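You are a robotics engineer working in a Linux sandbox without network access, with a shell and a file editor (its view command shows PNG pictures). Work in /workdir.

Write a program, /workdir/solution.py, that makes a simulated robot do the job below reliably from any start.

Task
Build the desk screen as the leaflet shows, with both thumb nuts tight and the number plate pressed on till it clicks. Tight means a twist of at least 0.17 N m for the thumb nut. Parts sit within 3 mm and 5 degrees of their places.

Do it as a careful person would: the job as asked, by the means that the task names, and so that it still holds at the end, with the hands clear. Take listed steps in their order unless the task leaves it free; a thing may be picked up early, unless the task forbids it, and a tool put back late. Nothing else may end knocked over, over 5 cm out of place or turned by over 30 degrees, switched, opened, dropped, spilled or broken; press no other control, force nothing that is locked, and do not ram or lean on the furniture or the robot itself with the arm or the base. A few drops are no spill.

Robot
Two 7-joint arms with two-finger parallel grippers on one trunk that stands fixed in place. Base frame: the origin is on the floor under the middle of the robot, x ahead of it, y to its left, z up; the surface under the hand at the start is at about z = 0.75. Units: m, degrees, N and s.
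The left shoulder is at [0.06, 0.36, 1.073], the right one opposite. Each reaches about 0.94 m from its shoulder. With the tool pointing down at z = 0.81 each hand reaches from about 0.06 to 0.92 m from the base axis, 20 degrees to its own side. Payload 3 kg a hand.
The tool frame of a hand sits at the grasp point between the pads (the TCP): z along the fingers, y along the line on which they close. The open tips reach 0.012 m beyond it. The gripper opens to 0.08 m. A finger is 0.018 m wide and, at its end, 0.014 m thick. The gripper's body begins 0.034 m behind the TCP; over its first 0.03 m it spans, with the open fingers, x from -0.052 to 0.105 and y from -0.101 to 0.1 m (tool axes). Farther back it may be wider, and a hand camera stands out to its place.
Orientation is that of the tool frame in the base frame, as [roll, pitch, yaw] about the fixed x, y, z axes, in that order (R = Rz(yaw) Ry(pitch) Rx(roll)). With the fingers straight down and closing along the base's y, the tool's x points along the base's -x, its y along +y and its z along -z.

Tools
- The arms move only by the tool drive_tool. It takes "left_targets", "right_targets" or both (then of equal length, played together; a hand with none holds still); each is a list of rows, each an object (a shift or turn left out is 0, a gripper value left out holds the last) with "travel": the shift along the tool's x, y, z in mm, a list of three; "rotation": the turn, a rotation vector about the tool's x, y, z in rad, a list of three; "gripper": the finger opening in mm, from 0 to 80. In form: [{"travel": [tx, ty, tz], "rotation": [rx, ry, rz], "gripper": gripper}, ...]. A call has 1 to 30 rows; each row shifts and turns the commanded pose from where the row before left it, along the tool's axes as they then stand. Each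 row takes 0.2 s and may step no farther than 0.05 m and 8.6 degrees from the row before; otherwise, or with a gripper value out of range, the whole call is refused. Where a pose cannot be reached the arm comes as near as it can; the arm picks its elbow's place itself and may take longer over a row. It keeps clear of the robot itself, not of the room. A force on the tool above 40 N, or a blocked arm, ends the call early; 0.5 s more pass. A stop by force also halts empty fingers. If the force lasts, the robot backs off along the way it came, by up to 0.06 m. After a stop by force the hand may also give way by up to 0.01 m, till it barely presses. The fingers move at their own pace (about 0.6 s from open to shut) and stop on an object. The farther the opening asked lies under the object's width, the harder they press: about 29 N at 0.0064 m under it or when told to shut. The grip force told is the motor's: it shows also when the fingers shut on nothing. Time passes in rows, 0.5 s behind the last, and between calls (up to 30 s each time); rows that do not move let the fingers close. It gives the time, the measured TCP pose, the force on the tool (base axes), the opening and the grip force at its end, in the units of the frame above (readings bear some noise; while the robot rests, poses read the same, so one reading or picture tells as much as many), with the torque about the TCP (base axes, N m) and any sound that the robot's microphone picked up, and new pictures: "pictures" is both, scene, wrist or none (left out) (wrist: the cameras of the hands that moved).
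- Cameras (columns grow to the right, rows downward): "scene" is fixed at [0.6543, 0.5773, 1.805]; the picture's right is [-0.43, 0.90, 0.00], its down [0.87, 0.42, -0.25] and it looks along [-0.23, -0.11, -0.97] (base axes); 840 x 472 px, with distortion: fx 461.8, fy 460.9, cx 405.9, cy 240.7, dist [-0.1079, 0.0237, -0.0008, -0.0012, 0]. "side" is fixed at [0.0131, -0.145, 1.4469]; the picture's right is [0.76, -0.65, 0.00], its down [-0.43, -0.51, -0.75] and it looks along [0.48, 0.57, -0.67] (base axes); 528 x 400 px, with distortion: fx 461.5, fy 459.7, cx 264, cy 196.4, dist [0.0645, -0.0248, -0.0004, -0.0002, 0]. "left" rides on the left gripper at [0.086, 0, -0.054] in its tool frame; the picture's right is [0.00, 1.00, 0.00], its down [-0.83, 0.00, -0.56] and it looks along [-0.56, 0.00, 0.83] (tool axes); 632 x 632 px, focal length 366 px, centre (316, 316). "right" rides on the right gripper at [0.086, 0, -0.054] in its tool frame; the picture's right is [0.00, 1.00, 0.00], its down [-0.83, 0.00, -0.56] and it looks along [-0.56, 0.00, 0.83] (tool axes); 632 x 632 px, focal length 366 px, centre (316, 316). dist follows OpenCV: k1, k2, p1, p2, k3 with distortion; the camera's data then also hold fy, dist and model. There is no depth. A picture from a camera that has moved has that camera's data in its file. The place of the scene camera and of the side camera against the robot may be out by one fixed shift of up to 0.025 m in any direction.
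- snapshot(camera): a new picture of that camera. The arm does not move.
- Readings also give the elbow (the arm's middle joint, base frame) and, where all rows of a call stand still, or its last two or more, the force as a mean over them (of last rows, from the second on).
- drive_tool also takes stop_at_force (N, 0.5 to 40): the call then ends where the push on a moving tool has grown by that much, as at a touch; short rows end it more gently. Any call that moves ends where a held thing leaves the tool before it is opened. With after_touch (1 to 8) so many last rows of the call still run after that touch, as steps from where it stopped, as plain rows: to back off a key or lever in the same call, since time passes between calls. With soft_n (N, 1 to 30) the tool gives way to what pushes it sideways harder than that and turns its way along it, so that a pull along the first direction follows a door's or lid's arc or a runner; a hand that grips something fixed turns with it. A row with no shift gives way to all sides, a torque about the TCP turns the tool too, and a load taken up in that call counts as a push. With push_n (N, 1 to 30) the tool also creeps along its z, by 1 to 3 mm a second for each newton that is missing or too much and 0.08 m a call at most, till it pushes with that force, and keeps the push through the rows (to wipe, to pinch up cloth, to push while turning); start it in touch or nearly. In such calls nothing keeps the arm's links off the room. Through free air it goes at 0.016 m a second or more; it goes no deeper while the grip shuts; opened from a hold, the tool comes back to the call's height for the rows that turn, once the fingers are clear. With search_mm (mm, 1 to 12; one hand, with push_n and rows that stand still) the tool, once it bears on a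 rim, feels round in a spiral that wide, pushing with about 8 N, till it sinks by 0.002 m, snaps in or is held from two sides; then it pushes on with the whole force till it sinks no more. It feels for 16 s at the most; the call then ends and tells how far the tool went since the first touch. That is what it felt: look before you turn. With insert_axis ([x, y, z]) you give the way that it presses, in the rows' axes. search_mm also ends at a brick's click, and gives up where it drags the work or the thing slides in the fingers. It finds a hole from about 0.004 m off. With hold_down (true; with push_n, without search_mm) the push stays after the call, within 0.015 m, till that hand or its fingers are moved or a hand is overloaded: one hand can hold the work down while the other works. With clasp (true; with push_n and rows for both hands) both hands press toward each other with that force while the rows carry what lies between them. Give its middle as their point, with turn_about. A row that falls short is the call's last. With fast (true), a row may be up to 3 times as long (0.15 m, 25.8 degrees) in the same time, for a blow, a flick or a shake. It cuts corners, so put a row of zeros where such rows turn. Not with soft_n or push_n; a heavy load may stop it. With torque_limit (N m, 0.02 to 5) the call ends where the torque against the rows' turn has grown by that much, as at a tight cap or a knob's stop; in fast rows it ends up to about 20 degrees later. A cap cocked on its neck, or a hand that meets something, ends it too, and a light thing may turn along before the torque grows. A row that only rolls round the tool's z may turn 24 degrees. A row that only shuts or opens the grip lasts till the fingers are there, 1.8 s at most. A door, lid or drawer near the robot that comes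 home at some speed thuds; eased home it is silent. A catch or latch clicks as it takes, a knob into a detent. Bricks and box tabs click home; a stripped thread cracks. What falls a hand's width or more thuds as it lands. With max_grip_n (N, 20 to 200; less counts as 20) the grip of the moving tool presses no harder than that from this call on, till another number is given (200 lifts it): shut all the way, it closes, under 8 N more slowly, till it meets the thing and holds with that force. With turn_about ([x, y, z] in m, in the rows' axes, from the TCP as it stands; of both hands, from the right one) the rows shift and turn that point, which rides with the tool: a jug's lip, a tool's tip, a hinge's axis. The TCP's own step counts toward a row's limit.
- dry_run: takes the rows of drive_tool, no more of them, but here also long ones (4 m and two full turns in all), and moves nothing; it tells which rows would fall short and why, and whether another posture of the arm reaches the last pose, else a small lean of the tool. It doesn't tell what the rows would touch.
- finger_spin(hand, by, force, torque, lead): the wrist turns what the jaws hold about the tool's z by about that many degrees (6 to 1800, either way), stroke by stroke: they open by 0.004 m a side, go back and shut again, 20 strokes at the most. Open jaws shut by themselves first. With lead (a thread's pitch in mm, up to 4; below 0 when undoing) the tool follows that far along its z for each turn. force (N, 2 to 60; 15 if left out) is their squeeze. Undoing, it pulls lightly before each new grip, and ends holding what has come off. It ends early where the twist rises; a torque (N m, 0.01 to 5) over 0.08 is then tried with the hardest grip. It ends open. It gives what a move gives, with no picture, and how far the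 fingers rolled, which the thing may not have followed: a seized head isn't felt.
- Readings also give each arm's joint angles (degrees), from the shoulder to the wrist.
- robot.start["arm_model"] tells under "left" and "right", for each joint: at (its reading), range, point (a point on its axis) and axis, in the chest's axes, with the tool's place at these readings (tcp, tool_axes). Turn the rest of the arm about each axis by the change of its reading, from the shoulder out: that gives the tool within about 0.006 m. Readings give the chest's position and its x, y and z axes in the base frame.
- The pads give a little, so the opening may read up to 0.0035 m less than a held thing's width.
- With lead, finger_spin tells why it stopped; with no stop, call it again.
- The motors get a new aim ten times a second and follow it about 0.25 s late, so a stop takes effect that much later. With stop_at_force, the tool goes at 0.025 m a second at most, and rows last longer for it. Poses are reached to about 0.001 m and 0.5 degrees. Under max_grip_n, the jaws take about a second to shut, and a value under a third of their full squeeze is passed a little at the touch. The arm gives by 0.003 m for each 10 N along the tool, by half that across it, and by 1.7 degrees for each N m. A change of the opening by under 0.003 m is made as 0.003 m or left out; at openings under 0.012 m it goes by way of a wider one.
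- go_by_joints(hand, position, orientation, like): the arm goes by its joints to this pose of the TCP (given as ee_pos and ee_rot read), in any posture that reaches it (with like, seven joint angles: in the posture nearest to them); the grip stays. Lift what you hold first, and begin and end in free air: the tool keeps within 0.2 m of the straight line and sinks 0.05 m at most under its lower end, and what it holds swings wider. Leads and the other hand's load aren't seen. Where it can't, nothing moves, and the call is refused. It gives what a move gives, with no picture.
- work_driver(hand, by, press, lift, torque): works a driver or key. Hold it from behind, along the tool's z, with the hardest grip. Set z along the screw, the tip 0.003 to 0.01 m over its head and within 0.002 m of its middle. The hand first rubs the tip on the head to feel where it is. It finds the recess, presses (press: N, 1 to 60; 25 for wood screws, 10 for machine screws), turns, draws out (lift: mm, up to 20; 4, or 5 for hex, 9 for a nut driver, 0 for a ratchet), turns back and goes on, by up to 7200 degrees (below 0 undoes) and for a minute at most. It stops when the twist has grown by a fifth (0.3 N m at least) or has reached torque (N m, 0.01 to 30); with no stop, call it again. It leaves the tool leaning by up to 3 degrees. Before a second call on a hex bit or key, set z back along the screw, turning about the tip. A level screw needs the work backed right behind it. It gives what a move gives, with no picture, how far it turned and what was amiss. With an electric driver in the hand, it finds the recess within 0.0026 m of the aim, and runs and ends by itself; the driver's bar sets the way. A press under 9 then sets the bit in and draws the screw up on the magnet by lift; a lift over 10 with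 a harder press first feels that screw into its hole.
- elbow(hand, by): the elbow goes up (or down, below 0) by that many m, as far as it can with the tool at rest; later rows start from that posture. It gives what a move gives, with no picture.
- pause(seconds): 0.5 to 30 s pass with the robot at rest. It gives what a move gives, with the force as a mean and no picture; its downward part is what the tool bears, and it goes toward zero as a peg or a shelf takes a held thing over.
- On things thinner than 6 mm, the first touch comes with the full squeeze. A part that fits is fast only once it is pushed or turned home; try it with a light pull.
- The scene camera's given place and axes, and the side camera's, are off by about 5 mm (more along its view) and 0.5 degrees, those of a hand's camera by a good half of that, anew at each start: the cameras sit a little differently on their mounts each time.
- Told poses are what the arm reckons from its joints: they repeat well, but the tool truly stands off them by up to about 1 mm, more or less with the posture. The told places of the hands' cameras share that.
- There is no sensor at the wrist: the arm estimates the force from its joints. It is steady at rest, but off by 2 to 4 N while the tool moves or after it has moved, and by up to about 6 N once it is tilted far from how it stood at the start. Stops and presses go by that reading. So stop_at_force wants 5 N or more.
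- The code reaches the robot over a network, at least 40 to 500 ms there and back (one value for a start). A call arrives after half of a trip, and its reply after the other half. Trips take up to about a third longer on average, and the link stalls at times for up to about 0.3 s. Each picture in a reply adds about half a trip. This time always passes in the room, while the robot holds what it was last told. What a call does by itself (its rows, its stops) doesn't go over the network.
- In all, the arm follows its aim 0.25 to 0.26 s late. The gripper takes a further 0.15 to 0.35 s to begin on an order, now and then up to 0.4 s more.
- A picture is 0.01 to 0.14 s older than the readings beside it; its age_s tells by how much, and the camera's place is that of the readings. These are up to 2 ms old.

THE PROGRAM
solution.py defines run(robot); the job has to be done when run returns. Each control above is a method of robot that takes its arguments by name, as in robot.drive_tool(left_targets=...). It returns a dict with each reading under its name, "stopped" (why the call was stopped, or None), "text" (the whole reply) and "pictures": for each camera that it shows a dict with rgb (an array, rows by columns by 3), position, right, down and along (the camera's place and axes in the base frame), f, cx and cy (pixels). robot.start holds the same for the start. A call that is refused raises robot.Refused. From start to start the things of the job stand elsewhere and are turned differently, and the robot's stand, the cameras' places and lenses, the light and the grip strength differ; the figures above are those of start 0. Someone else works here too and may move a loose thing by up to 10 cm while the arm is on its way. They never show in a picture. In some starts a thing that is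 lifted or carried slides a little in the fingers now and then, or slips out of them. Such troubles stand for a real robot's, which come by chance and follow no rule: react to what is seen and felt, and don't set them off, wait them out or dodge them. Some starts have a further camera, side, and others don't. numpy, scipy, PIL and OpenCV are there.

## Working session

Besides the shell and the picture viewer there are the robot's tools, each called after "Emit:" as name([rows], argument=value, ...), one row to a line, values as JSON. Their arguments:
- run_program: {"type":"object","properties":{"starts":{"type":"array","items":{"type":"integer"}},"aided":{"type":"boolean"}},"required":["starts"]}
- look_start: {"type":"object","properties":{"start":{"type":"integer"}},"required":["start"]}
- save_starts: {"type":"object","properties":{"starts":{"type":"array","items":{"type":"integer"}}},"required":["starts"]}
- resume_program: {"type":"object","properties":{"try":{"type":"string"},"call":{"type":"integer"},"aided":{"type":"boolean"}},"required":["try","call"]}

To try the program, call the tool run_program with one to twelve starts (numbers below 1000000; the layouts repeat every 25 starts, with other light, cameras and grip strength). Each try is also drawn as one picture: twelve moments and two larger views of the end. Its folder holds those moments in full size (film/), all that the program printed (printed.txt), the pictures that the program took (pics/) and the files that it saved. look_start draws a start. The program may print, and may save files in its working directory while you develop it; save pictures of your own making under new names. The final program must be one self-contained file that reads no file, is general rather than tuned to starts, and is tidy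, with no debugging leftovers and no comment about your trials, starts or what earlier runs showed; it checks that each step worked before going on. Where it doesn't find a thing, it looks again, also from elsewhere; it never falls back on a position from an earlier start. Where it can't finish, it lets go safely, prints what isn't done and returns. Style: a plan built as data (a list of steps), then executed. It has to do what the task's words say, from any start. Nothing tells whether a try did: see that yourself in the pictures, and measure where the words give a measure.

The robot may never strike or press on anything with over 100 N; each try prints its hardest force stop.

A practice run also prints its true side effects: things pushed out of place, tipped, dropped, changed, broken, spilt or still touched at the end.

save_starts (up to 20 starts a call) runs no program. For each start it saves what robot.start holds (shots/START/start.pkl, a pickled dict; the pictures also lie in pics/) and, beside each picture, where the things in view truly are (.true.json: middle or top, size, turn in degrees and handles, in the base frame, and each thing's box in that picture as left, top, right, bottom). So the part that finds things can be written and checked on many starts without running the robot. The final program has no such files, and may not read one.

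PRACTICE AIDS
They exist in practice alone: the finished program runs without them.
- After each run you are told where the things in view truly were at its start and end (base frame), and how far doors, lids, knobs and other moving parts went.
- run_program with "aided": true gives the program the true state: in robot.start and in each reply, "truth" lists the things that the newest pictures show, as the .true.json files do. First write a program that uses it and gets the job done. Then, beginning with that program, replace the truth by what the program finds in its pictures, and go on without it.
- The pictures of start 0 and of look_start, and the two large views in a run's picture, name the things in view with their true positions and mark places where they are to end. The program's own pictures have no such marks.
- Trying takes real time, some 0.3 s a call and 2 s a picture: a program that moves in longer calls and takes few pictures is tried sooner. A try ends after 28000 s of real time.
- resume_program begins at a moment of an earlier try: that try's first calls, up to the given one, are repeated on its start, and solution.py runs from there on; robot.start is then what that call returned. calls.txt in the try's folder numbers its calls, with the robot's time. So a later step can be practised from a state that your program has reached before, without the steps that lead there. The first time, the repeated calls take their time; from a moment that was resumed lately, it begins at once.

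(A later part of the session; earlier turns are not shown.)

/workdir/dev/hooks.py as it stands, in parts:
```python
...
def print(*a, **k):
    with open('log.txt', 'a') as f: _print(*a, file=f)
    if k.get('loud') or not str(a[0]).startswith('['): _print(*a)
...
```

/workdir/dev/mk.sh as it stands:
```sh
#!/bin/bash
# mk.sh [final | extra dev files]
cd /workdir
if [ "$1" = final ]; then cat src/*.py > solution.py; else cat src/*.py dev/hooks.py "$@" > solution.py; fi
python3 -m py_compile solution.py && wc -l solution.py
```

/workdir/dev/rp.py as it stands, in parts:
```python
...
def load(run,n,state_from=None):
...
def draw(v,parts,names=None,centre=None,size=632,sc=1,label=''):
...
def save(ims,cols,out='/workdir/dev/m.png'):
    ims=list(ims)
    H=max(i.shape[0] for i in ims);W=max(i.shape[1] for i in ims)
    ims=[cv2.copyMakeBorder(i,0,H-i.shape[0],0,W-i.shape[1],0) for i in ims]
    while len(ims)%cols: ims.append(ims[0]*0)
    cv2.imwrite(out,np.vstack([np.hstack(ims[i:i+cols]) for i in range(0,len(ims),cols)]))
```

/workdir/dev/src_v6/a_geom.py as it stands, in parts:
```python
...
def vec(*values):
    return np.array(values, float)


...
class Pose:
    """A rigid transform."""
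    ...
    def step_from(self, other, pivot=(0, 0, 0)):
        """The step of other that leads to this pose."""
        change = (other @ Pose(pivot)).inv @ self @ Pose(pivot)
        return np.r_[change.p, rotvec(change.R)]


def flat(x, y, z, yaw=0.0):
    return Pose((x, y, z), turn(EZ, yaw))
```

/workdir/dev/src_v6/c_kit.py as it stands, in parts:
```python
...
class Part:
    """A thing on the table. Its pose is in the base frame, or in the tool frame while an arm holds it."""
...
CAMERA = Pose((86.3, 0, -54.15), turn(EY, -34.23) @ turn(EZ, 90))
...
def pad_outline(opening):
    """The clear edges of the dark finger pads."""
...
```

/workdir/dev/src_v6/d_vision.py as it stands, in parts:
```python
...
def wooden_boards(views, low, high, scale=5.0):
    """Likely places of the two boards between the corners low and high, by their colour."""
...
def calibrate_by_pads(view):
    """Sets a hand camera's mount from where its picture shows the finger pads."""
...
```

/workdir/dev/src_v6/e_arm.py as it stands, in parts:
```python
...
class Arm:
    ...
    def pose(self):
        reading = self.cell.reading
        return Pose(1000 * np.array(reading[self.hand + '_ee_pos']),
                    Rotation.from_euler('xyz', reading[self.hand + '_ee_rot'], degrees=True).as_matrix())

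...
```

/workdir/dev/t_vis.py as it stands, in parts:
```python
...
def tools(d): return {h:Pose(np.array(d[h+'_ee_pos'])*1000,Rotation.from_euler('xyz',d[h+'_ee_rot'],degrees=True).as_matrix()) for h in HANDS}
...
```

View /workdir/runs/031_start201/film.png

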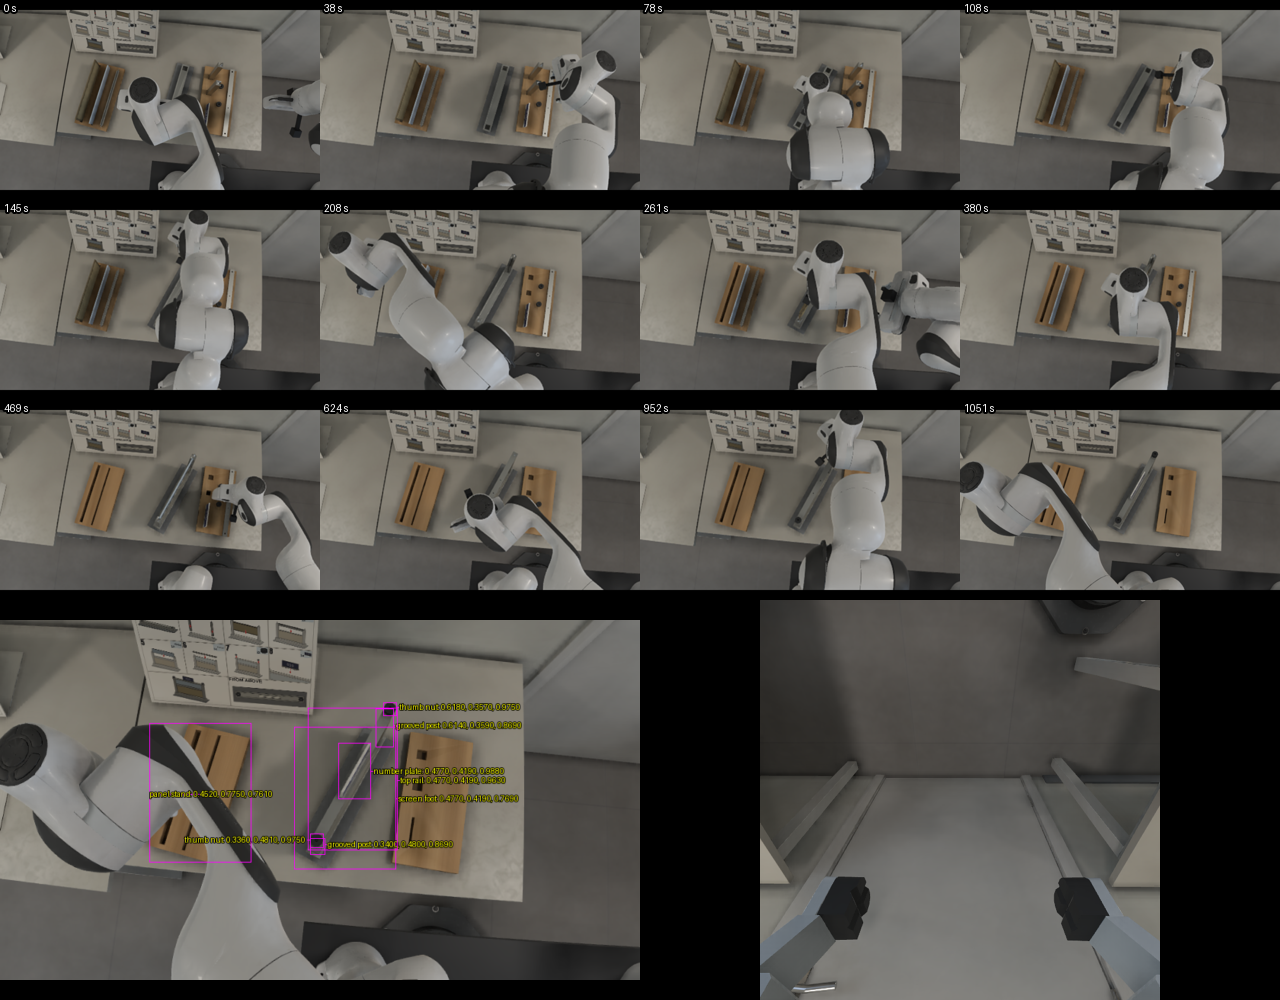

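```bash
cd /workdir && cat runs/031_start201/printed.txt; awk '{d=$2-p; p=$2; printf "%s:%s:%.1f%s  ", $1,$2,d,($4=="drive_tool"?"":" "$4" "$5" "$6)}' runs/031_start201/calls.txt; echo; ls runs/031_start201/pics | grep png | tr '\n' ' '
```

```text
The desk screen is built.
1:1.8:1.8  2:3.0:1.2  3:10.1:7.1  4:11.6:1.5  5:16.2:4.6  6:23.9:7.7  7:28.8:4.9  8:37.5:8.7  9:41.3:3.8  10:45.1:3.8  11:52.2:7.1  12:53.9:1.7  13:60.0:6.1  14:61.3:1.3 go_by_joints    15:67.2:5.9  16:69.3:2.1  17:72.7:3.4  18:74.0:1.3  19:76.8:2.8  20:77.8:1.0  21:78.7:0.9  22:80.5:1.8  23:86.0:5.5  24:93.9:7.9  25:100.4:6.5  26:103.4:3.0  27:107.6:4.2  28:108.8:1.2  29:111.5:2.7  30:113.2:1.7  31:117.7:4.5  32:118.6:0.9  33:121.5:2.9  34:123.5:2.0  35:125.6:2.1  36:127.7:2.1  37:129.7:2.0  38:132.3:2.6  39:133.6:1.3  40:135.7:2.1  41:138.1:2.4  42:145.0:6.9  43:146.1:1.1  44:152.9:6.8  45:156.1:3.2  46:159.1:3.0  47:163.3:4.2  48:164.6:1.3  49:167.2:2.6  50:169.1:1.9  51:175.8:6.7  52:177.4:1.6  53:178.3:0.9  54:181.2:2.9  55:183.2:2.0  56:186.0:2.8  57:187.0:1.0  58:189.1:2.1  59:191.5:2.4  60:196.2:4.7  61:200.8:4.6  62:207.7:6.9  63:209.1:1.4  64:216.6:7.5  65:218.7:2.1  66:220.8:2.1  67:222.8:2.0  68:226.7:3.9  69:228.0:1.3  70:230.6:2.6  71:232.1:1.5  72:238.8:6.7  73:240.3:1.5  74:247.0:6.7  75:250.0:3.0  76:250.9:0.9  77:253.6:2.7  78:254.4:0.8  79:257.3:2.9  80:259.4:2.1  81:261.4:2.0  82:263.5:2.1  83:265.7:2.2  84:266.6:0.9  85:276.2:9.6  86:277.3:1.1  87:279.4:2.1  88:280.2:0.8  89:287.1:6.9  90:290.0:2.9  91:294.8:4.8  92:299.4:4.6  93:305.3:5.9  94:312.9:7.6  95:316.1:3.2  96:317.3:1.2  97:320.0:2.7  98:321.5:1.5  99:327.8:6.3  100:334.5:6.7  101:338.0:3.5  102:338.8:0.8  103:341.4:2.6  104:342.3:0.9  105:345.0:2.7  106:347.1:2.1  107:349.1:2.0  108:351.2:2.1  109:352.1:0.9  110:357.2:5.1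  111:358.2:1.0  112:359.9:1.7  113:360.7:0.8  114:367.7:7.0  115:370.9:3.2  116:375.4:4.5  117:380.0:4.6  118:386.0:6.0  119:393.4:7.4  120:397.4:4.0  121:398.7:1.3  122:401.4:2.7  123:402.8:1.4  124:409.5:6.7  125:410.3:0.8  126:417.1:6.8  127:419.3:2.2  128:420.2:0.9  129:422.7:2.5  130:423.6:0.9  131:426.4:2.8  132:428.6:2.2  133:429.4:0.8  134:434.3:4.9  135:435.4:1.1  136:437.4:2.0  137:438.3:0.9  138:445.2:6.9  139:447.3:2.1  140:451.6:4.3  141:456.4:4.8  142:462.2:5.8  143:469.4:7.2  144:470.3:0.9  145:472.4:2.1  146:474.5:2.1  147:477.3:2.8  148:478.5:1.2  149:481.2:2.7  150:482.7:1.5  151:489.0:6.3  152:495.7:6.7  153:497.7:2.0  154:498.6:0.9  155:501.3:2.7  156:502.1:0.8  157:503.3:1.2  158:506.1:2.8  159:508.2:2.1  160:510.2:2.0  161:512.5:2.3  162:513.3:0.8  163:516.7:3.4  164:517.9:1.2  165:519.6:1.7  166:520.4:0.8  167:527.5:7.1  168:529.5:2.0  169:532.8:3.3  170:539.6:6.8  171:541.9:2.3  172:545.5:3.6  173:547.7:2.2  174:550.6:2.9  175:551.8:1.2  176:554.5:2.7  177:556.0:1.5  178:562.7:6.7  179:564.5:1.8  180:566.9:2.4  181:568.9:2.0  182:573.2:4.3  183:624.1:50.9 finger_spin    184:675.8:51.7 finger_spin    185:736.0:60.2 finger_spin    186:737.2:1.2  187:738.4:1.2  188:739.7:1.3  189:741.3:1.6  190:744.0:2.7  191:748.3:4.3  192:755.1:6.8  193:759.5:4.4  194:763.2:3.7  195:765.3:2.1  196:768.2:2.9  197:769.5:1.3  198:772.1:2.6  199:773.6:1.5  200:780.3:6.7  201:784.8:4.5  202:787.2:2.4  203:789.0:1.8  204:793.3:4.3  205:844.2:50.9 finger_spin    206:895.8:51.6 finger_spin    207:951.5:55.7 finger_spin    208:952.8:1.3  209:953.8:1.0  210:954.9:1.1  211:956.5:1.6  212:959.0:2.5  213:963.8:4.8  214:968.6:4.8  215:975.0:6.4  216:981.8:6.8  217:984.0:2.2  218:986.0:2.0  219:990.0:4.0  220:991.3:1.3  221:993.9:2.6  222:995.5:1.6  223:1000.5:5.0  224:1007.2:6.7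  225:1010.1:2.9  226:1011.0:0.9  227:1013.6:2.6  228:1014.5:0.9  229:1015.6:1.1  230:1018.2:2.6  231:1020.3:2.1  232:1021.1:0.8  233:1023.6:2.5  234:1024.4:0.8  235:1028.3:3.9  236:1030.6:2.3  237:1032.3:1.7  238:1034.3:2.0  239:1035.2:0.9  240:1041.9:6.7  241:1048.6:6.7  242:1051.4:2.8  
000_left.png 000_right.png 000_scene.png 000_side.png 006_left.png 008_left.png 010_left.png 011_left.png 013_left.png 014_left.png 018_left.png 022_left.png 033_left.png 035_left.png 037_left.png 039_left.png 043_left.png 047_left.png 058_left.png 061_left.png 064_left.png 065_left.png 069_left.png 074_left.png 081_left.png 082_left.png 084_left.png 087_left.png 088_left.png 095_left.png 103_right.png 105_right.png 112_right.png 117_right.png 120_left.png 122_left.png 123_left.png 124_left.png 128_left.png 134_right.png 136_right.png 141_right.png 146_right.png 149_left.png 150_left.png 152_left.png 153_left.png 156_left.png 163_right.png 166_right.png 169_right.png 173_right.png 177_left.png 178_left.png 179_left.png 182_left.png 187_left.png 193_right.png 195_left.png 196_right.png 201_right.png 205_right.png 209_left.png 211_left.png 212_left.png 216_left.png 220_left.png 234_left.png 235_left.png 237_left.png 238_left.png 242_left.png 246_left.png 260_left.png 261_left.png 262_left.png 263_left.png 264_left.png 269_left.png 275_right.png 277_left.png 278_right.png 281_right.png 283_right.png 288_right.png 
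```

View /workdir/runs/031_start208/film.png

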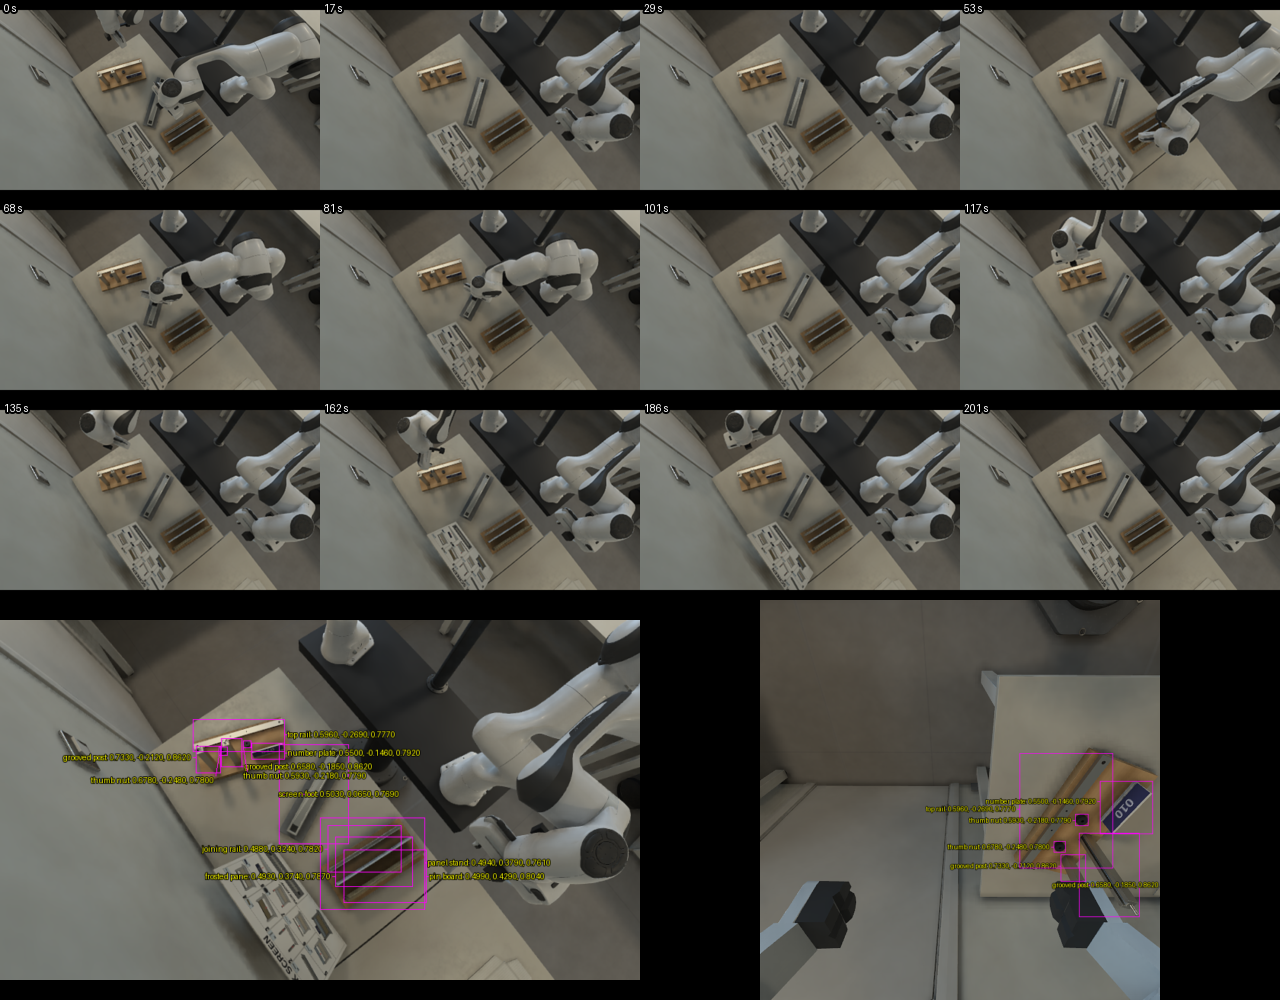

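```bash
cd /workdir && dev/mk.sh
```

```text
1917 solution.py
```

Emit:
run_program(starts=[201,208])

```text
start 201: the program ran to its end; ended at 1117 s after 264 calls; force stops 0; side effects: none; picture: runs/032_start201/film.png
truly, at the start (base frame, m): screen foot middle [0.476, 0.405, 0.769], turned -12.0 degrees; grooved post middle [0.515, 0.248, 0.862], turned -95.0 degrees; grooved post middle [0.594, 0.241, 0.862], turned -5.0 degrees; pin board middle [0.461, 0.825, 0.804], turned -10.0 degrees; joining rail middle [0.443, 0.721, 0.782], turned -10.0 degrees; frosted pane middle [0.452, 0.77, 0.787], turned -10.0 degrees; top rail middle [0.476, 0.151, 0.777], turned -5.0 degrees; thumb nut middle [0.46, 0.199, 0.779], turned -95.0 degrees; thumb nut middle [0.55, 0.192, 0.78], turned -95.0 degrees; number plate middle [0.4, 0.257, 0.792], turned -5.0 degrees; fittings board middle [0.481, 0.205, 0.761], turned -95.0 degrees; panel stand middle [0.452, 0.775, 0.761], turned -100.0 degrees
truly, at the end (base frame, m): screen foot middle [0.476, 0.419, 0.769], turned -24.0 degrees; grooved post middle [0.34, 0.48, 0.87], turned -24.0 degrees; grooved post middle [0.613, 0.359, 0.87], turned 155.0 degrees; pin board middle [0.476, 0.419, 0.838], turned -24.0 degrees; joining rail middle [0.476, 0.419, 0.893], turned -24.0 degrees; frosted pane middle [0.476, 0.419, 0.927], turned -24.0 degrees; top rail middle [0.476, 0.419, 0.963], turned -24.0 degrees; thumb nut middle [0.617, 0.357, 0.975], turned 76.0 degrees; thumb nut middle [0.336, 0.482, 0.975], turned -5.0 degrees; number plate middle [0.476, 0.419, 0.988], turned -24.0 degrees; panel stand middle [0.452, 0.775, 0.761], turned -99.0 degrees
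While trying to screw the first thumb nut tight: the first thumb nut is not where it was
The desk screen is built.

start 208: the program ran to its end; ended at 185 s after 44 calls; force stops 0; side effects: none; picture: runs/032_start208/film.png
truly, at the start (base frame, m): screen foot middle [0.533, 0.094, 0.769], turned -143.0 degrees; grooved post middle [0.658, -0.185, 0.862], turned -110.0 degrees; grooved post middle [0.733, -0.212, 0.862], turned -20.0 degrees; pin board middle [0.499, 0.429, 0.804], turned -6.0 degrees; joining rail middle [0.488, 0.324, 0.782], turned -6.0 degrees; frosted pane middle [0.493, 0.374, 0.787], turned -6.0 degrees; top rail middle [0.596, -0.269, 0.777], turned -20.0 degrees; thumb nut middle [0.593, -0.218, 0.779], turned -110.0 degrees; thumb nut middle [0.678, -0.248, 0.78], turned -110.0 degrees; number plate middle [0.55, -0.146, 0.792], turned -20.0 degrees; fittings board middle [0.615, -0.217, 0.761], turned -110.0 degrees; panel stand middle [0.494, 0.379, 0.761], turned -96.0 degrees; screen leaflet middle [0.825, 0.33, 0.883], turned -90.0 degrees; light switch rocker middle [0.935, -0.25, 1.193], turned to 7.0 degrees (shut -7.0, open 7.0)
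truly, at the end (base frame, m): screen foot middle [0.533, 0.094, 0.769], turned -143.0 degrees; grooved post middle [0.658, -0.185, 0.862], turned -110.0 degrees; grooved post middle [0.733, -0.212, 0.862], turned -20.0 degrees; pin board middle [0.499, 0.429, 0.804], turned -6.0 degrees; joining rail middle [0.488, 0.324, 0.782], turned -6.0 degrees; frosted pane middle [0.493, 0.374, 0.787], turned -6.0 degrees; top rail middle [0.596, -0.269, 0.777], turned -20.0 degrees; thumb nut middle [0.593, -0.218, 0.779], turned -110.0 degrees; thumb nut middle [0.678, -0.248, 0.78], turned -110.0 degrees; number plate middle [0.55, -0.146, 0.792], turned -20.0 degrees; panel stand middle [0.494, 0.379, 0.761], turned -96.0 degrees
truly, parts that move: light switch rocker turns from -7 (shut) to 7 (open) degrees: 7 at the start, 7 to 7 on the way, 7 at the end
While trying to find the kit: the boards with the parts are not to be seen
While trying to find the kit: the boards with the parts are not to be seen
Not done: find the kit; bring the foot within reach; stand the first post in its socket; stand the second post in its socket; leave the hands room beside the screen; slide the pin board into the grooves; slide the joining rail onto the pin board; slide the frosted pane into the joining rail; lay the top rail over the studs; screw the first thumb nut tight; screw the second thumb nut tight; press the number plate on till it clicks
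```

```bash
cd /workdir && grep -E "TEXT|twist|thread" runs/032_start201/log.txt | cut -c1-330 | tail -48; cat runs/032_start208/log.txt | cut -c1-200 | head -40
```

```text
[ 141.9 #42] TEXT stopped in row 9 (left hand): the force on the tool changed by as much as was asked; the commanded pose now lies on the row's line, as far along as the tool got ('l', array([339.4, 480.5, 948.5]), array([-1. , -1.4, -0.4]))
[ 202.1 #63] TEXT stopped in row 9 (left hand): the force on the tool changed by as much as was asked; the commanded pose now lies on the row's line, as far along as the tool got ('l', array([613.4, 358. , 948. ]), array([ 0.3, -0.8,  0.6]))
[ 277.8 #86] TEXT stopped in row 21 (left hand): the force on the tool changed by as much as was asked; the commanded pose now lies on the row's line, as far along as the tool got ('l', array([476.8, 418.3, 863.7]), array([ 0.4, -0.6,  0.3]))
[ 360.8 #112] TEXT stopped in row 12 (left hand): the force on the tool changed by as much as was asked; the commanded pose now lies on the row's line, as far along as the tool got ('l', array([476.4, 419.5, 898.5]), array([ 1.3, -1.4, -1.8]))
[ 444.3 #139] TEXT stopped in row 12 (left hand): the force on the tool changed by as much as was asked; the commanded pose now lies on the row's line, as far along as the tool got ('l', array([476.6, 419. , 933.9]), array([ 0.5, -1.3,  0.1]))
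[ 643.2 #204] TEXT stopped in row 7 (left hand): the force on the tool changed by as much as was asked; the commanded pose now lies on the row's line, as far along as the tool got ('l', array([335.9, 482.7, 990.4]), array([ 0.2, -1.7, -0.3]))
[ 647.5 #205] twist (270,) {'push_n': 4} None -151.6 [  33  -68  -58  163  -54   77 -133]
[ 647.5 #205] thread_takes True [335.9 481.7 989.6]
[ 698.7 #206] TEXT fingers rolled: 720.0 | strokes: 5
[ 749.9 #207] TEXT fingers rolled: 720.0 | strokes: 5
[ 806.1 #208] TEXT fingers rolled: 449.0 | strokes: 6 | stopped: the twist at the wrist rose to the torque asked for
[ 809.0 #210] TEXT stopped in row 3 (left hand): the torque grew by the amount asked; the commanded pose is now the measured one
[ 809.0 #210] twist (24, 1.5) {'torque_limit': 0.32} stopped in row 3 (left hand): the torque grew by the amount asked; the -51.0 [ -7 -41 -19 168 -16  52 -63]
[ 861.5 #226] TEXT stopped in row 7 (left hand): the force on the tool changed by as much as was asked; the commanded pose now lies on the row's line, as far along as the tool got ('l', array([617.4, 355.8, 991.3]), array([-0.7, -2.9,  0.8]))
[ 865.7 #227] twist (270,) {'push_n': 4} None -175.8 [ -22    8   22  122   -4   51 -173]
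[ 865.7 #227] thread_takes True [617.7 356.5 990.2]
[ 916.7 #228] TEXT fingers rolled: 720.0 | strokes: 5
[ 968.7 #229] TEXT fingers rolled: 720.0 | strokes: 5
[1017.6 #230] TEXT fingers rolled: 471.0 | strokes: 5 | stopped: the twist at the wrist rose to the torque asked for
[1021.8 #232] TEXT stopped in row 8 (left hand): the torque grew by the amount asked; the commanded pose is now the measured one
[1021.8 #232] twist (24, 1.5) {'torque_limit': 0.32} stopped in row 8 (left hand): the torque grew by the amount asked; the -72.7 [ -4   7   5 123  -1  50 -71]
[1089.8 #255] TEXT stopped in row 6 (left hand): the force on the tool changed by as much as was asked; the commanded pose now lies on the row's line, as far along as the tool got ('l', array([476.7, 418.8, 990.9]), array([-0.2, -1.2,  0.4]))
[1094.6 #257] TEXT heard: snap ('l', array([476.8, 419.6, 989.3]), array([-3.4, -0.4, 24. ]))
[  12.6 #4] weigh fittings board 3 q0.36 [499.65 385.59 749.89] y-5.98 t0.02
[  12.6 #4] weigh fittings board 3 q0.29 [498.23 370.52 750.34] y173.43 t0.01
[  12.6 #4] weigh panel stand 3 q0.79 [494.1  378.49 750.17] y-5.58 t0.03
[  12.6 #4] weigh panel stand 3 q0.53 [494.26 377.96 749.98] y174.43 t0.03
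[  23.2 #6] weigh fittings board 4 q0.60 [ 608.09 -227.42  750.24] y-19.85 t0.01
[  23.2 #6] weigh fittings board 4 q0.26 [ 612.29 -218.14  750.22] y159.01 t0.01
[  27.3 #7] weigh fittings board 5 q0.22 [ 801.13 -294.76  750.47] y-18.47 t0.01
[  27.3 #7] weigh fittings board 5 q0.23 [ 803.48 -296.68  749.74] y162.99 t0.02
[  51.1 #12] weigh fittings board 8 q0.53 [ 607.79 -227.61  750.38] y-19.86 t0.00
[  51.1 #12] weigh fittings board 8 q0.31 [ 610.93 -218.02  750.22] y158.96 t0.02
[  55.1 #13] weigh fittings board 9 q0.20 [ 787.18 -290.57  750.53] y-19.14 t0.01
[  55.1 #13] weigh fittings board 9 q0.24 [ 796.25 -280.28  749.83] y161.47 t0.01
[  89.3 #19] weigh fittings board 13 q0.51 [ 608.61 -227.7   750.89] y-19.91 t0.02
[  89.3 #19] weigh fittings board 13 q0.26 [ 610.72 -218.55  750.11] y159.02 t0.01
[  93.5 #20] weigh fittings board 14 q0.22 [ 421.29 -159.41  750.18] y-20.69 t0.01
[  93.5 #20] weigh fittings board 14 q0.27 [ 418.41 -155.12  749.6 ] y161.49 t0.01
[  93.5 #20] TROUBLE Trouble the boards with the parts are not to be seen
While trying to find the kit: the boards with the parts are not to be seen
[ 101.1 #23] weigh fittings board 17 q0.39 [ 610.53 -234.17  750.8 ] y-19.91 t0.02
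[ 101.1 #23] weigh fittings board 17 q0.36 [ 612.75 -220.14  749.35] y160.09 t0.01
[ 105.3 #24] weigh fittings board 18 q0.24 [ 442.03 -135.62  750.08] y-18.52 t0.01
[ 105.3 #24] weigh fittings board 18 q0.26 [ 443.05 -131.51  749.93] y161.53 t0.01
[ 128.1 #29] weigh fittings board 21 q0.41 [ 609.66 -234.15  750.23] y-19.49 t0.01
[ 128.1 #29] weigh fittings board 21 q0.33 [ 609.97 -226.34  749.22] y161.08 t0.01
[ 132.1 #30] weigh fittings board 22 q0.19 [ 801.06 -302.08  749.58] y-19.01 t0.00
[ 132.1 #30] weigh fittings board 22 q0.20 [ 799.13 -301.18  749.91] y161.01 t0.01
[ 166.3 #36] weigh fittings board 26 q0.52 [ 614.53 -232.56  750.38] y-20.55 t0.05
[ 166.3 #36] weigh fittings board 26 q0.26 [ 611.41 -224.87  749.93] y159.04 t0.02
[ 178.6 #38] weigh fittings board 27 q0.22 [680.87 375.93 749.92] y-2.98 t0.02
[ 178.6 #38] weigh fittings board 27 q0.23 [697.73 371.23 749.93] y178.04 t0.02
[ 178.6 #38] TROUBLE Trouble the boards with the parts are not to be seen
While trying to find the kit: the boards with the parts are not to be seen
[ 178.6 #38] STEP find the kit False 1
Not done: find the kit; bring the foot within reach; stand the first post in its socket; stand the second post in its socket; leave the hands room beside the screen; slide the pin board into the groov
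```

```bash
cd /workdir && cat dev/rp.py; cat dev/t8.py | head -30; cat dev/t_vis.py | head -50; ls shots | wc -l; ls shots/0
```

```text
"""offline replay helpers: load(run, n) -> view, parts"""
import sys,pickle,glob,copy
for f in 'a_geom b_shape c_kit d_vision'.split(): exec(open(f'/workdir/src/{f}.py').read())
np.set_printoptions(precision=2,suppress=True,linewidth=200)
class A:
    def __init__(s,h): s.hand=h; s.mount=CAMERA
def rdir(run): return glob.glob(f'/workdir/runs/{int(run):03d}_*')[0] if str(run).isdigit() else run
def load(run,n,state_from=None):
    d=pickle.load(open(f'{rdir(run)}/v{n:03d}.pkl','rb'))
    pic=dict(d['pic']); pic['rgb']=cv2.imread(f'{rdir(run)}/v{n:03d}.png')[:,:,::-1]
    arms={h:A(h) for h in HANDS}; a=arms[d['hand']]; a.mount=Pose(*d['mount'])
    v=View(pic,a,{h:Pose(*t) for h,t in d['tools'].items()},d['opening']); v.id=n; v.truth=d['truth']
    st=d['state'] if state_from is None else pickle.load(open(f'{rdir(run)}/v{state_from:03d}.pkl','rb'))['state']
    parts=new_kit()
    for k,(pose,floor,holder,fitted,board) in st.items():
        p=parts[k]; p.pose=None if pose is None else Pose(*pose); p.floor=floor; p.holder=arms.get(holder); p.fitted=fitted; p.board=board
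    return v,parts
def draw(v,parts,names=None,centre=None,size=632,sc=1,label=''):
    known=[p for p in parts.values() if p.pose is not None]
    im=v.image[:,:,::-1]
    if centre is None: c=np.array([316,316.])
    elif len(centre)==3: c=v.pixels(v.camera().inv(np.array([centre],float)))[0]
    else: c=np.array(centre,float)
    c=np.rint(c).astype(int); o=c-size//2
    im=cv2.copyMakeBorder(im,1000,1000,1000,1000,0)[o[1]+1000:o[1]+1000+size,o[0]+1000:o[0]+1000+size]
    im=np.clip(im*235/max(1,np.percentile(im,99.5)),0,255).astype(np.uint8)
    im=cv2.resize(im,None,fx=sc,fy=sc,interpolation=cv2.INTER_CUBIC)
    for p in known:
        if names is not None and p.name not in names: continue
        O=Outline(v,p,known)
        if len(O)==0: continue
        off,cl=O.match(2.5)
        for px,f,k in zip(O.pixels,off,cl):
            q=((px-o+0.5)*sc-0.5)*16
            cv2.circle(im,(int(q[0]),int(q[1])),20,(0,255,0) if (k>0.3 and abs(f)<1) else (0,0,255),-1,cv2.LINE_AA,4)
    im=im[::-1,::-1].copy()
    cv2.putText(im,f'{v.id} {label}',(4,16),0,0.5,(0,255,255),1)
    return im
def save(ims,cols,out='/workdir/dev/m.png'):
    ims=list(ims)
    H=max(i.shape[0] for i in ims);W=max(i.shape[1] for i in ims)
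    ims=[cv2.copyMakeBorder(i,0,H-i.shape[0],0,W-i.shape[1],0) for i in ims]
    while len(ims)%cols: ims.append(ims[0]*0)
    cv2.imwrite(out,np.vstack([np.hstack(ims[i:i+cols]) for i in range(0,len(ims),cols)]))
from rp import *
R='/workdir/runs/029_start104'
ims=[]
for n in (36,43):
    v,parts=load(R,n); ims.append(draw(v,parts,[],None,632,1,''))
save(ims,2)
import sys,glob,pickle,json,time
for f in 'a_geom b_shape c_kit d_vision'.split(): exec(open(f'/workdir/src/{f}.py').read())
np.set_printoptions(precision=2,suppress=True,linewidth=200)
class A:
    def __init__(s,h): s.hand=h; s.mount=CAMERA
def tools(d): return {h:Pose(np.array(d[h+'_ee_pos'])*1000,Rotation.from_euler('xyz',d[h+'_ee_rot'],degrees=True).as_matrix()) for h in HANDS}
for s in range(15):
    d=pickle.load(open(f'shots/{s}/start.pkl','rb')); T={}
    for f in glob.glob(f'shots/{s}/pics/*.true.json'):
        for o in json.load(open(f))['things']: T[o['name']]=o
    vs={}
    t=time.time(); out=''
    for c,p in d['pictures'].items():
        if c in HANDS:
            a=A(c); vs[c]=View(p,a,tools(d),d[c+'_grip_width']*1000); q=calibrate_by_pads(vs[c]); out+=f' {c[0]} {a.mount.step_from(CAMERA)} q{q:.2f} g{vs[c].grain:.1f}'
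        else: vs[c]=View(p)
    t1=time.time()
    B=wooden_boards(list(vs.values()),vec(50,-950),vec(1200,1150))
    err=[min([(np.round(np.hypot(b[0]-T[n]['centre'][0]*1e3,b[1]-T[n]['centre'][1]*1e3)),wrap(b[2]-T[n]['yaw']-90,180)) for b in B[:2]]) for n in('fittings board','panel stand') if n in T]
    t2=time.time()
    F=T['screen foot']; c=np.array(F['centre'])*1e3
    L=likely_places(vs['scene'],FOOT,TABLE,c+(40,-30,0),200)
    print(s,out,len(B),np.array(err).ravel(),'foot',np.array([(np.linalg.norm((l.p-c)[:2]),wrap(l.yaw-F['yaw'],180)) for l in L[:2]]).ravel().round(),f'{t1-t:.1f} {t2-t1:.1f} {time.time()-t2:.1f}')
25
pics
start.pkl
```

```bash
cd /workdir/dev && cat > t9.py <<'E'
from rp import *
R='/workdir/runs/032_start208'
ims=[]
for n in (4,17):
    v,parts=load(R,n)
    print(v.arm.hand, v.arm.mount.step_from(CAMERA), v.grain, wooden_boards([v],vec(300,-540),vec(940,100)))
    b=parts['fittings board']; b.pose=flat(615,-217,750,-20)
    for p in parts.values():
        if p.board==b.name: p.pose=b.pose@p.home
    ims.append(draw(v,parts,None,None,632,1,''))
    ims.append(cv2.cvtColor((v.wood*255).astype(np.uint8)[::-1,::-1],cv2.COLOR_GRAY2BGR))
save(ims,2)
E
python3 t9.py
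```

```text
right [-5.24 -8.48 -2.28  0.08 -0.09  0.1 ] 0.5 [(np.float64(605.0), np.float64(-225.0), np.float64(-21.0)), (np.float64(785.0), np.float64(-315.0), np.float64(-42.0)), (np.float64(415.0), np.float64(-160.0), np.float64(-18.0))]
right [-11.68  -6.69  -7.95   0.04  -0.22   0.09] 0.5 [(np.float64(610.0), np.float64(-230.0), np.float64(-21.0)), (np.float64(790.0), np.float64(-320.0), np.float64(-39.0)), (np.float64(420.0), np.float64(-165.0), np.float64(-18.0))]
```

View /workdir/dev/m.png

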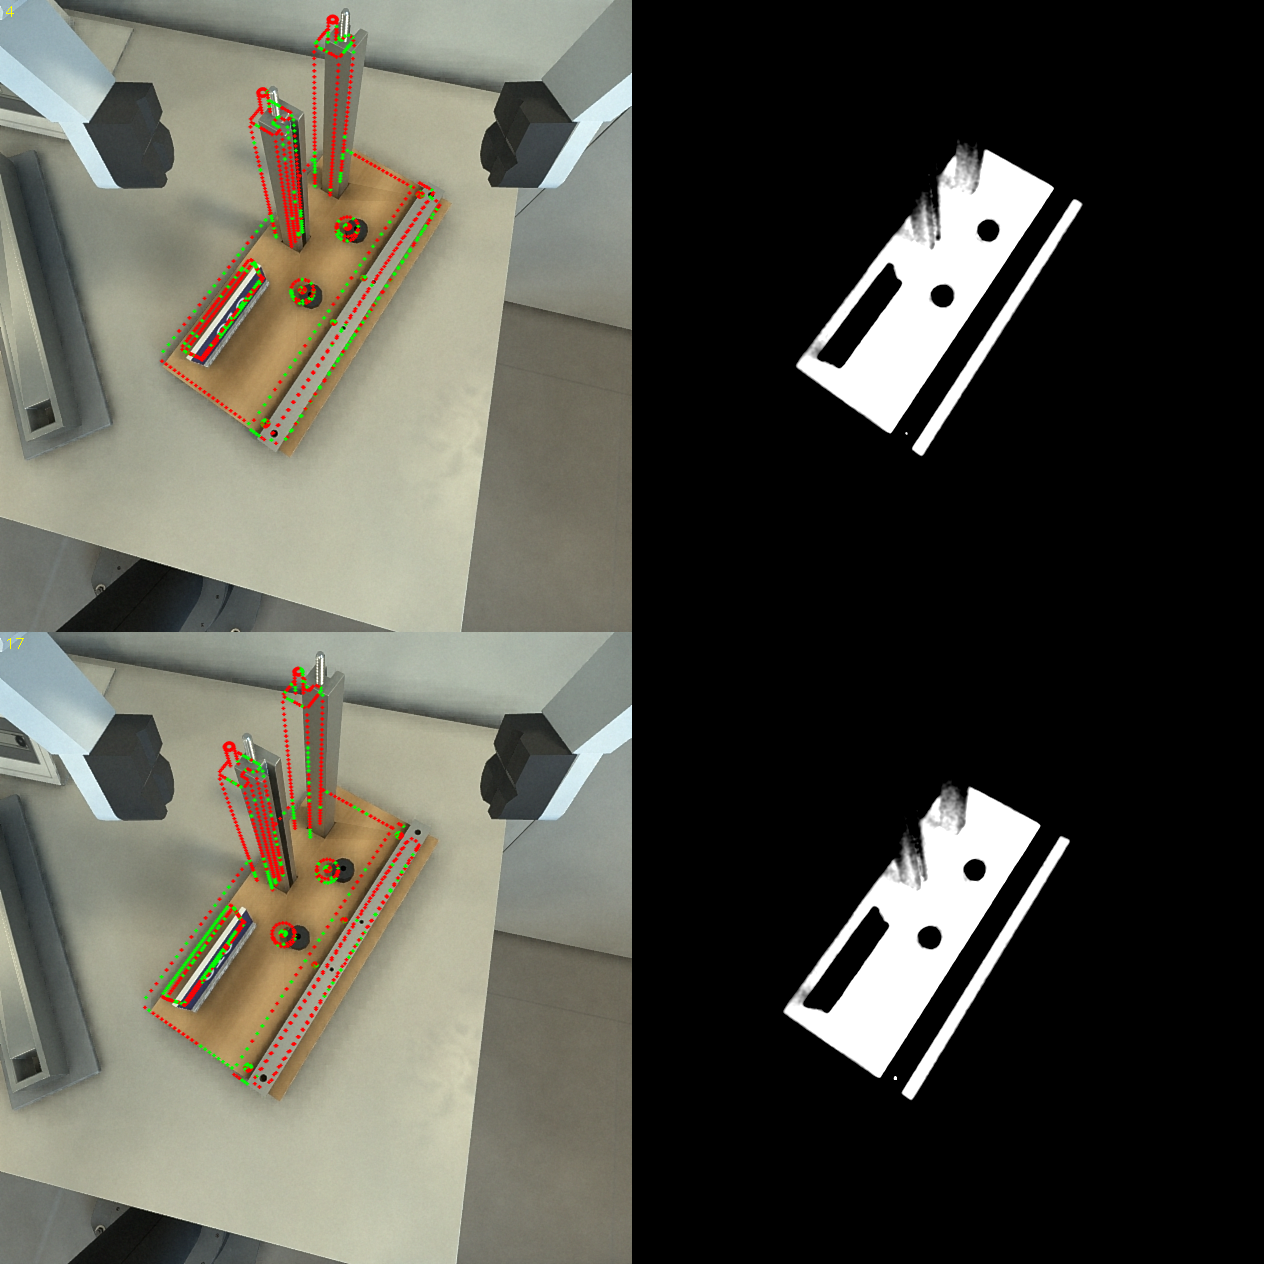

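```bash
cd /workdir/dev && cat > t9.py <<'E'
from rp import *
R='/workdir/runs/032_start208'
ims=[]
for n in (2,4):
    v,parts=load(R,n)
    print(v.focal,v.centre, v.told.step_from(v.tools[v.arm.hand]@CAMERA))
    v.arm.mount=CAMERA
    pads=Part('pads', pad_outline(v.opening), pose=Pose(), holder=v.arm)
    ims.append(draw(v,{'p':pads},None,None,632,2,'')[:560])
    q=calibrate_by_pads(v); print(q, v.arm.mount.step_from(CAMERA))
    ims.append(draw(v,{'p':pads},None,None,632,2,'')[:560])
save(ims[:2]+ims[3:],1)
E
python3 t9.py
```

```text
[365.5 365.5] [315.5 315.5] [ 0.05 -0.28  0.23 -0.01  0.   -0.07]
0.7386784795450487 [-5.24 -8.48 -2.28  0.08 -0.09  0.1 ]
[365.5 365.5] [315.5 315.5] [ 0.32 -0.24  0.14  0.07 -0.07 -0.05]
0.6162294252108452 [-5.09 -8.72 -2.09  0.04 -0.02  0.35]
```

View /workdir/dev/m.png

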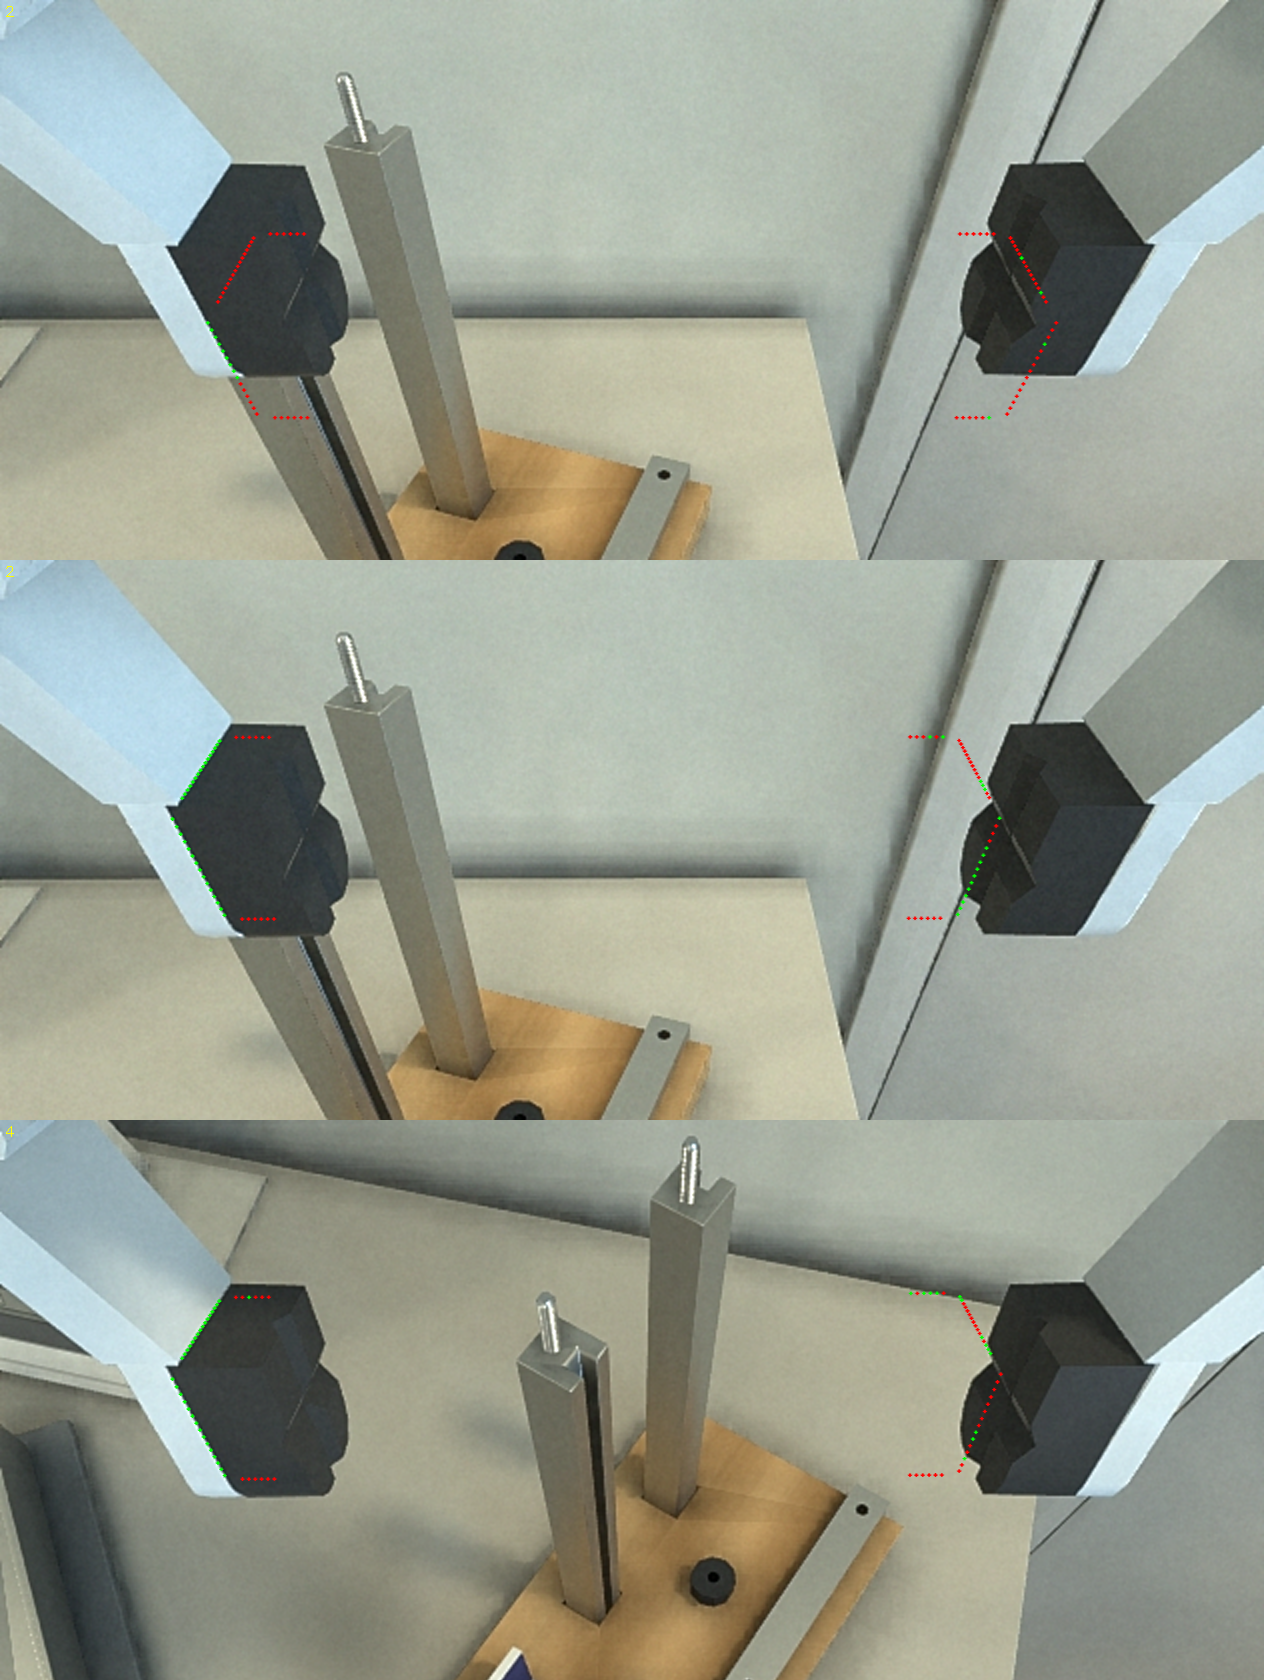

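Emit:
save_starts(starts=[1000,1001,1002,1003,1004,1005,1006,1007,1008,1009,1010,1011,1012,1013,1014,1015,1016,1017,1018,208])

```text
shots/1000: start.pkl, pics/000_scene.true.json, pics/000_right.true.json, pics/000_left.true.json, pics/000_side.true.json
shots/1001: start.pkl, pics/000_scene.true.json, pics/000_right.true.json, pics/000_left.true.json, pics/000_side.true.json
shots/1002: start.pkl, pics/000_scene.true.json, pics/000_right.true.json, pics/000_left.true.json, pics/000_side.true.json
shots/1003: start.pkl, pics/000_scene.true.json, pics/000_right.true.json, pics/000_left.true.json, pics/000_side.true.json
shots/1004: start.pkl, pics/000_scene.true.json, pics/000_right.true.json, pics/000_left.true.json, pics/000_side.true.json
shots/1005: start.pkl, pics/000_scene.true.json, pics/000_right.true.json, pics/000_left.true.json, pics/000_side.true.json
shots/1006: start.pkl, pics/000_scene.true.json, pics/000_right.true.json, pics/000_left.true.json, pics/000_side.true.json
shots/1007: start.pkl, pics/000_scene.true.json, pics/000_right.true.json, pics/000_left.true.json, pics/000_side.true.json
shots/1008: start.pkl, pics/000_scene.true.json, pics/000_right.true.json, pics/000_left.true.json, pics/000_side.true.json
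shots/1009: start.pkl, pics/000_scene.true.json, pics/000_right.true.json, pics/000_left.true.json, pics/000_side.true.json
shots/1010: start.pkl, pics/000_scene.true.json, pics/000_right.true.json, pics/000_left.true.json, pics/000_side.true.json
shots/1011: start.pkl, pics/000_scene.true.json, pics/000_right.true.json, pics/000_left.true.json, pics/000_side.true.json
shots/1012: start.pkl, pics/000_scene.true.json, pics/000_right.true.json, pics/000_left.true.json, pics/000_side.true.json
shots/1013: start.pkl, pics/000_scene.true.json, pics/000_right.true.json, pics/000_left.true.json, pics/000_side.true.json
shots/1014: start.pkl, pics/000_scene.true.json, pics/000_right.true.json, pics/000_left.true.json, pics/000_side.true.json
shots/1015: start.pkl, pics/000_scene.true.json, pics/000_right.true.json, pics/000_left.true.json, pics/000_side.true.json
shots/1016: start.pkl, pics/000_scene.true.json, pics/000_right.true.json, pics/000_left.true.json, pics/000_side.true.json
shots/1017: start.pkl, pics/000_scene.true.json, pics/000_right.true.json, pics/000_left.true.json, pics/000_side.true.json
shots/1018: start.pkl, pics/000_scene.true.json, pics/000_right.true.json, pics/000_left.true.json, pics/000_side.true.json
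shots/208: start.pkl, pics/000_scene.true.json, pics/000_right.true.json, pics/000_left.true.json, pics/000_side.true.json
```

```bash
cd /workdir; ls shots | tr '\n' ' '; du -sh shots; df -h . | tail -1; nproc
```

```text
0 1 10 1000 1001 1002 1003 1004 1005 1006 1007 1008 1009 1010 1011 1012 1013 1014 1015 1016 1017 1018 11 12 13 14 15 16 17 18 19 2 20 208 21 22 23 24 3 4 5 6 7 8 9 262M	shots
/dev/vda        252G  6.8G   75G   9% /
2
```

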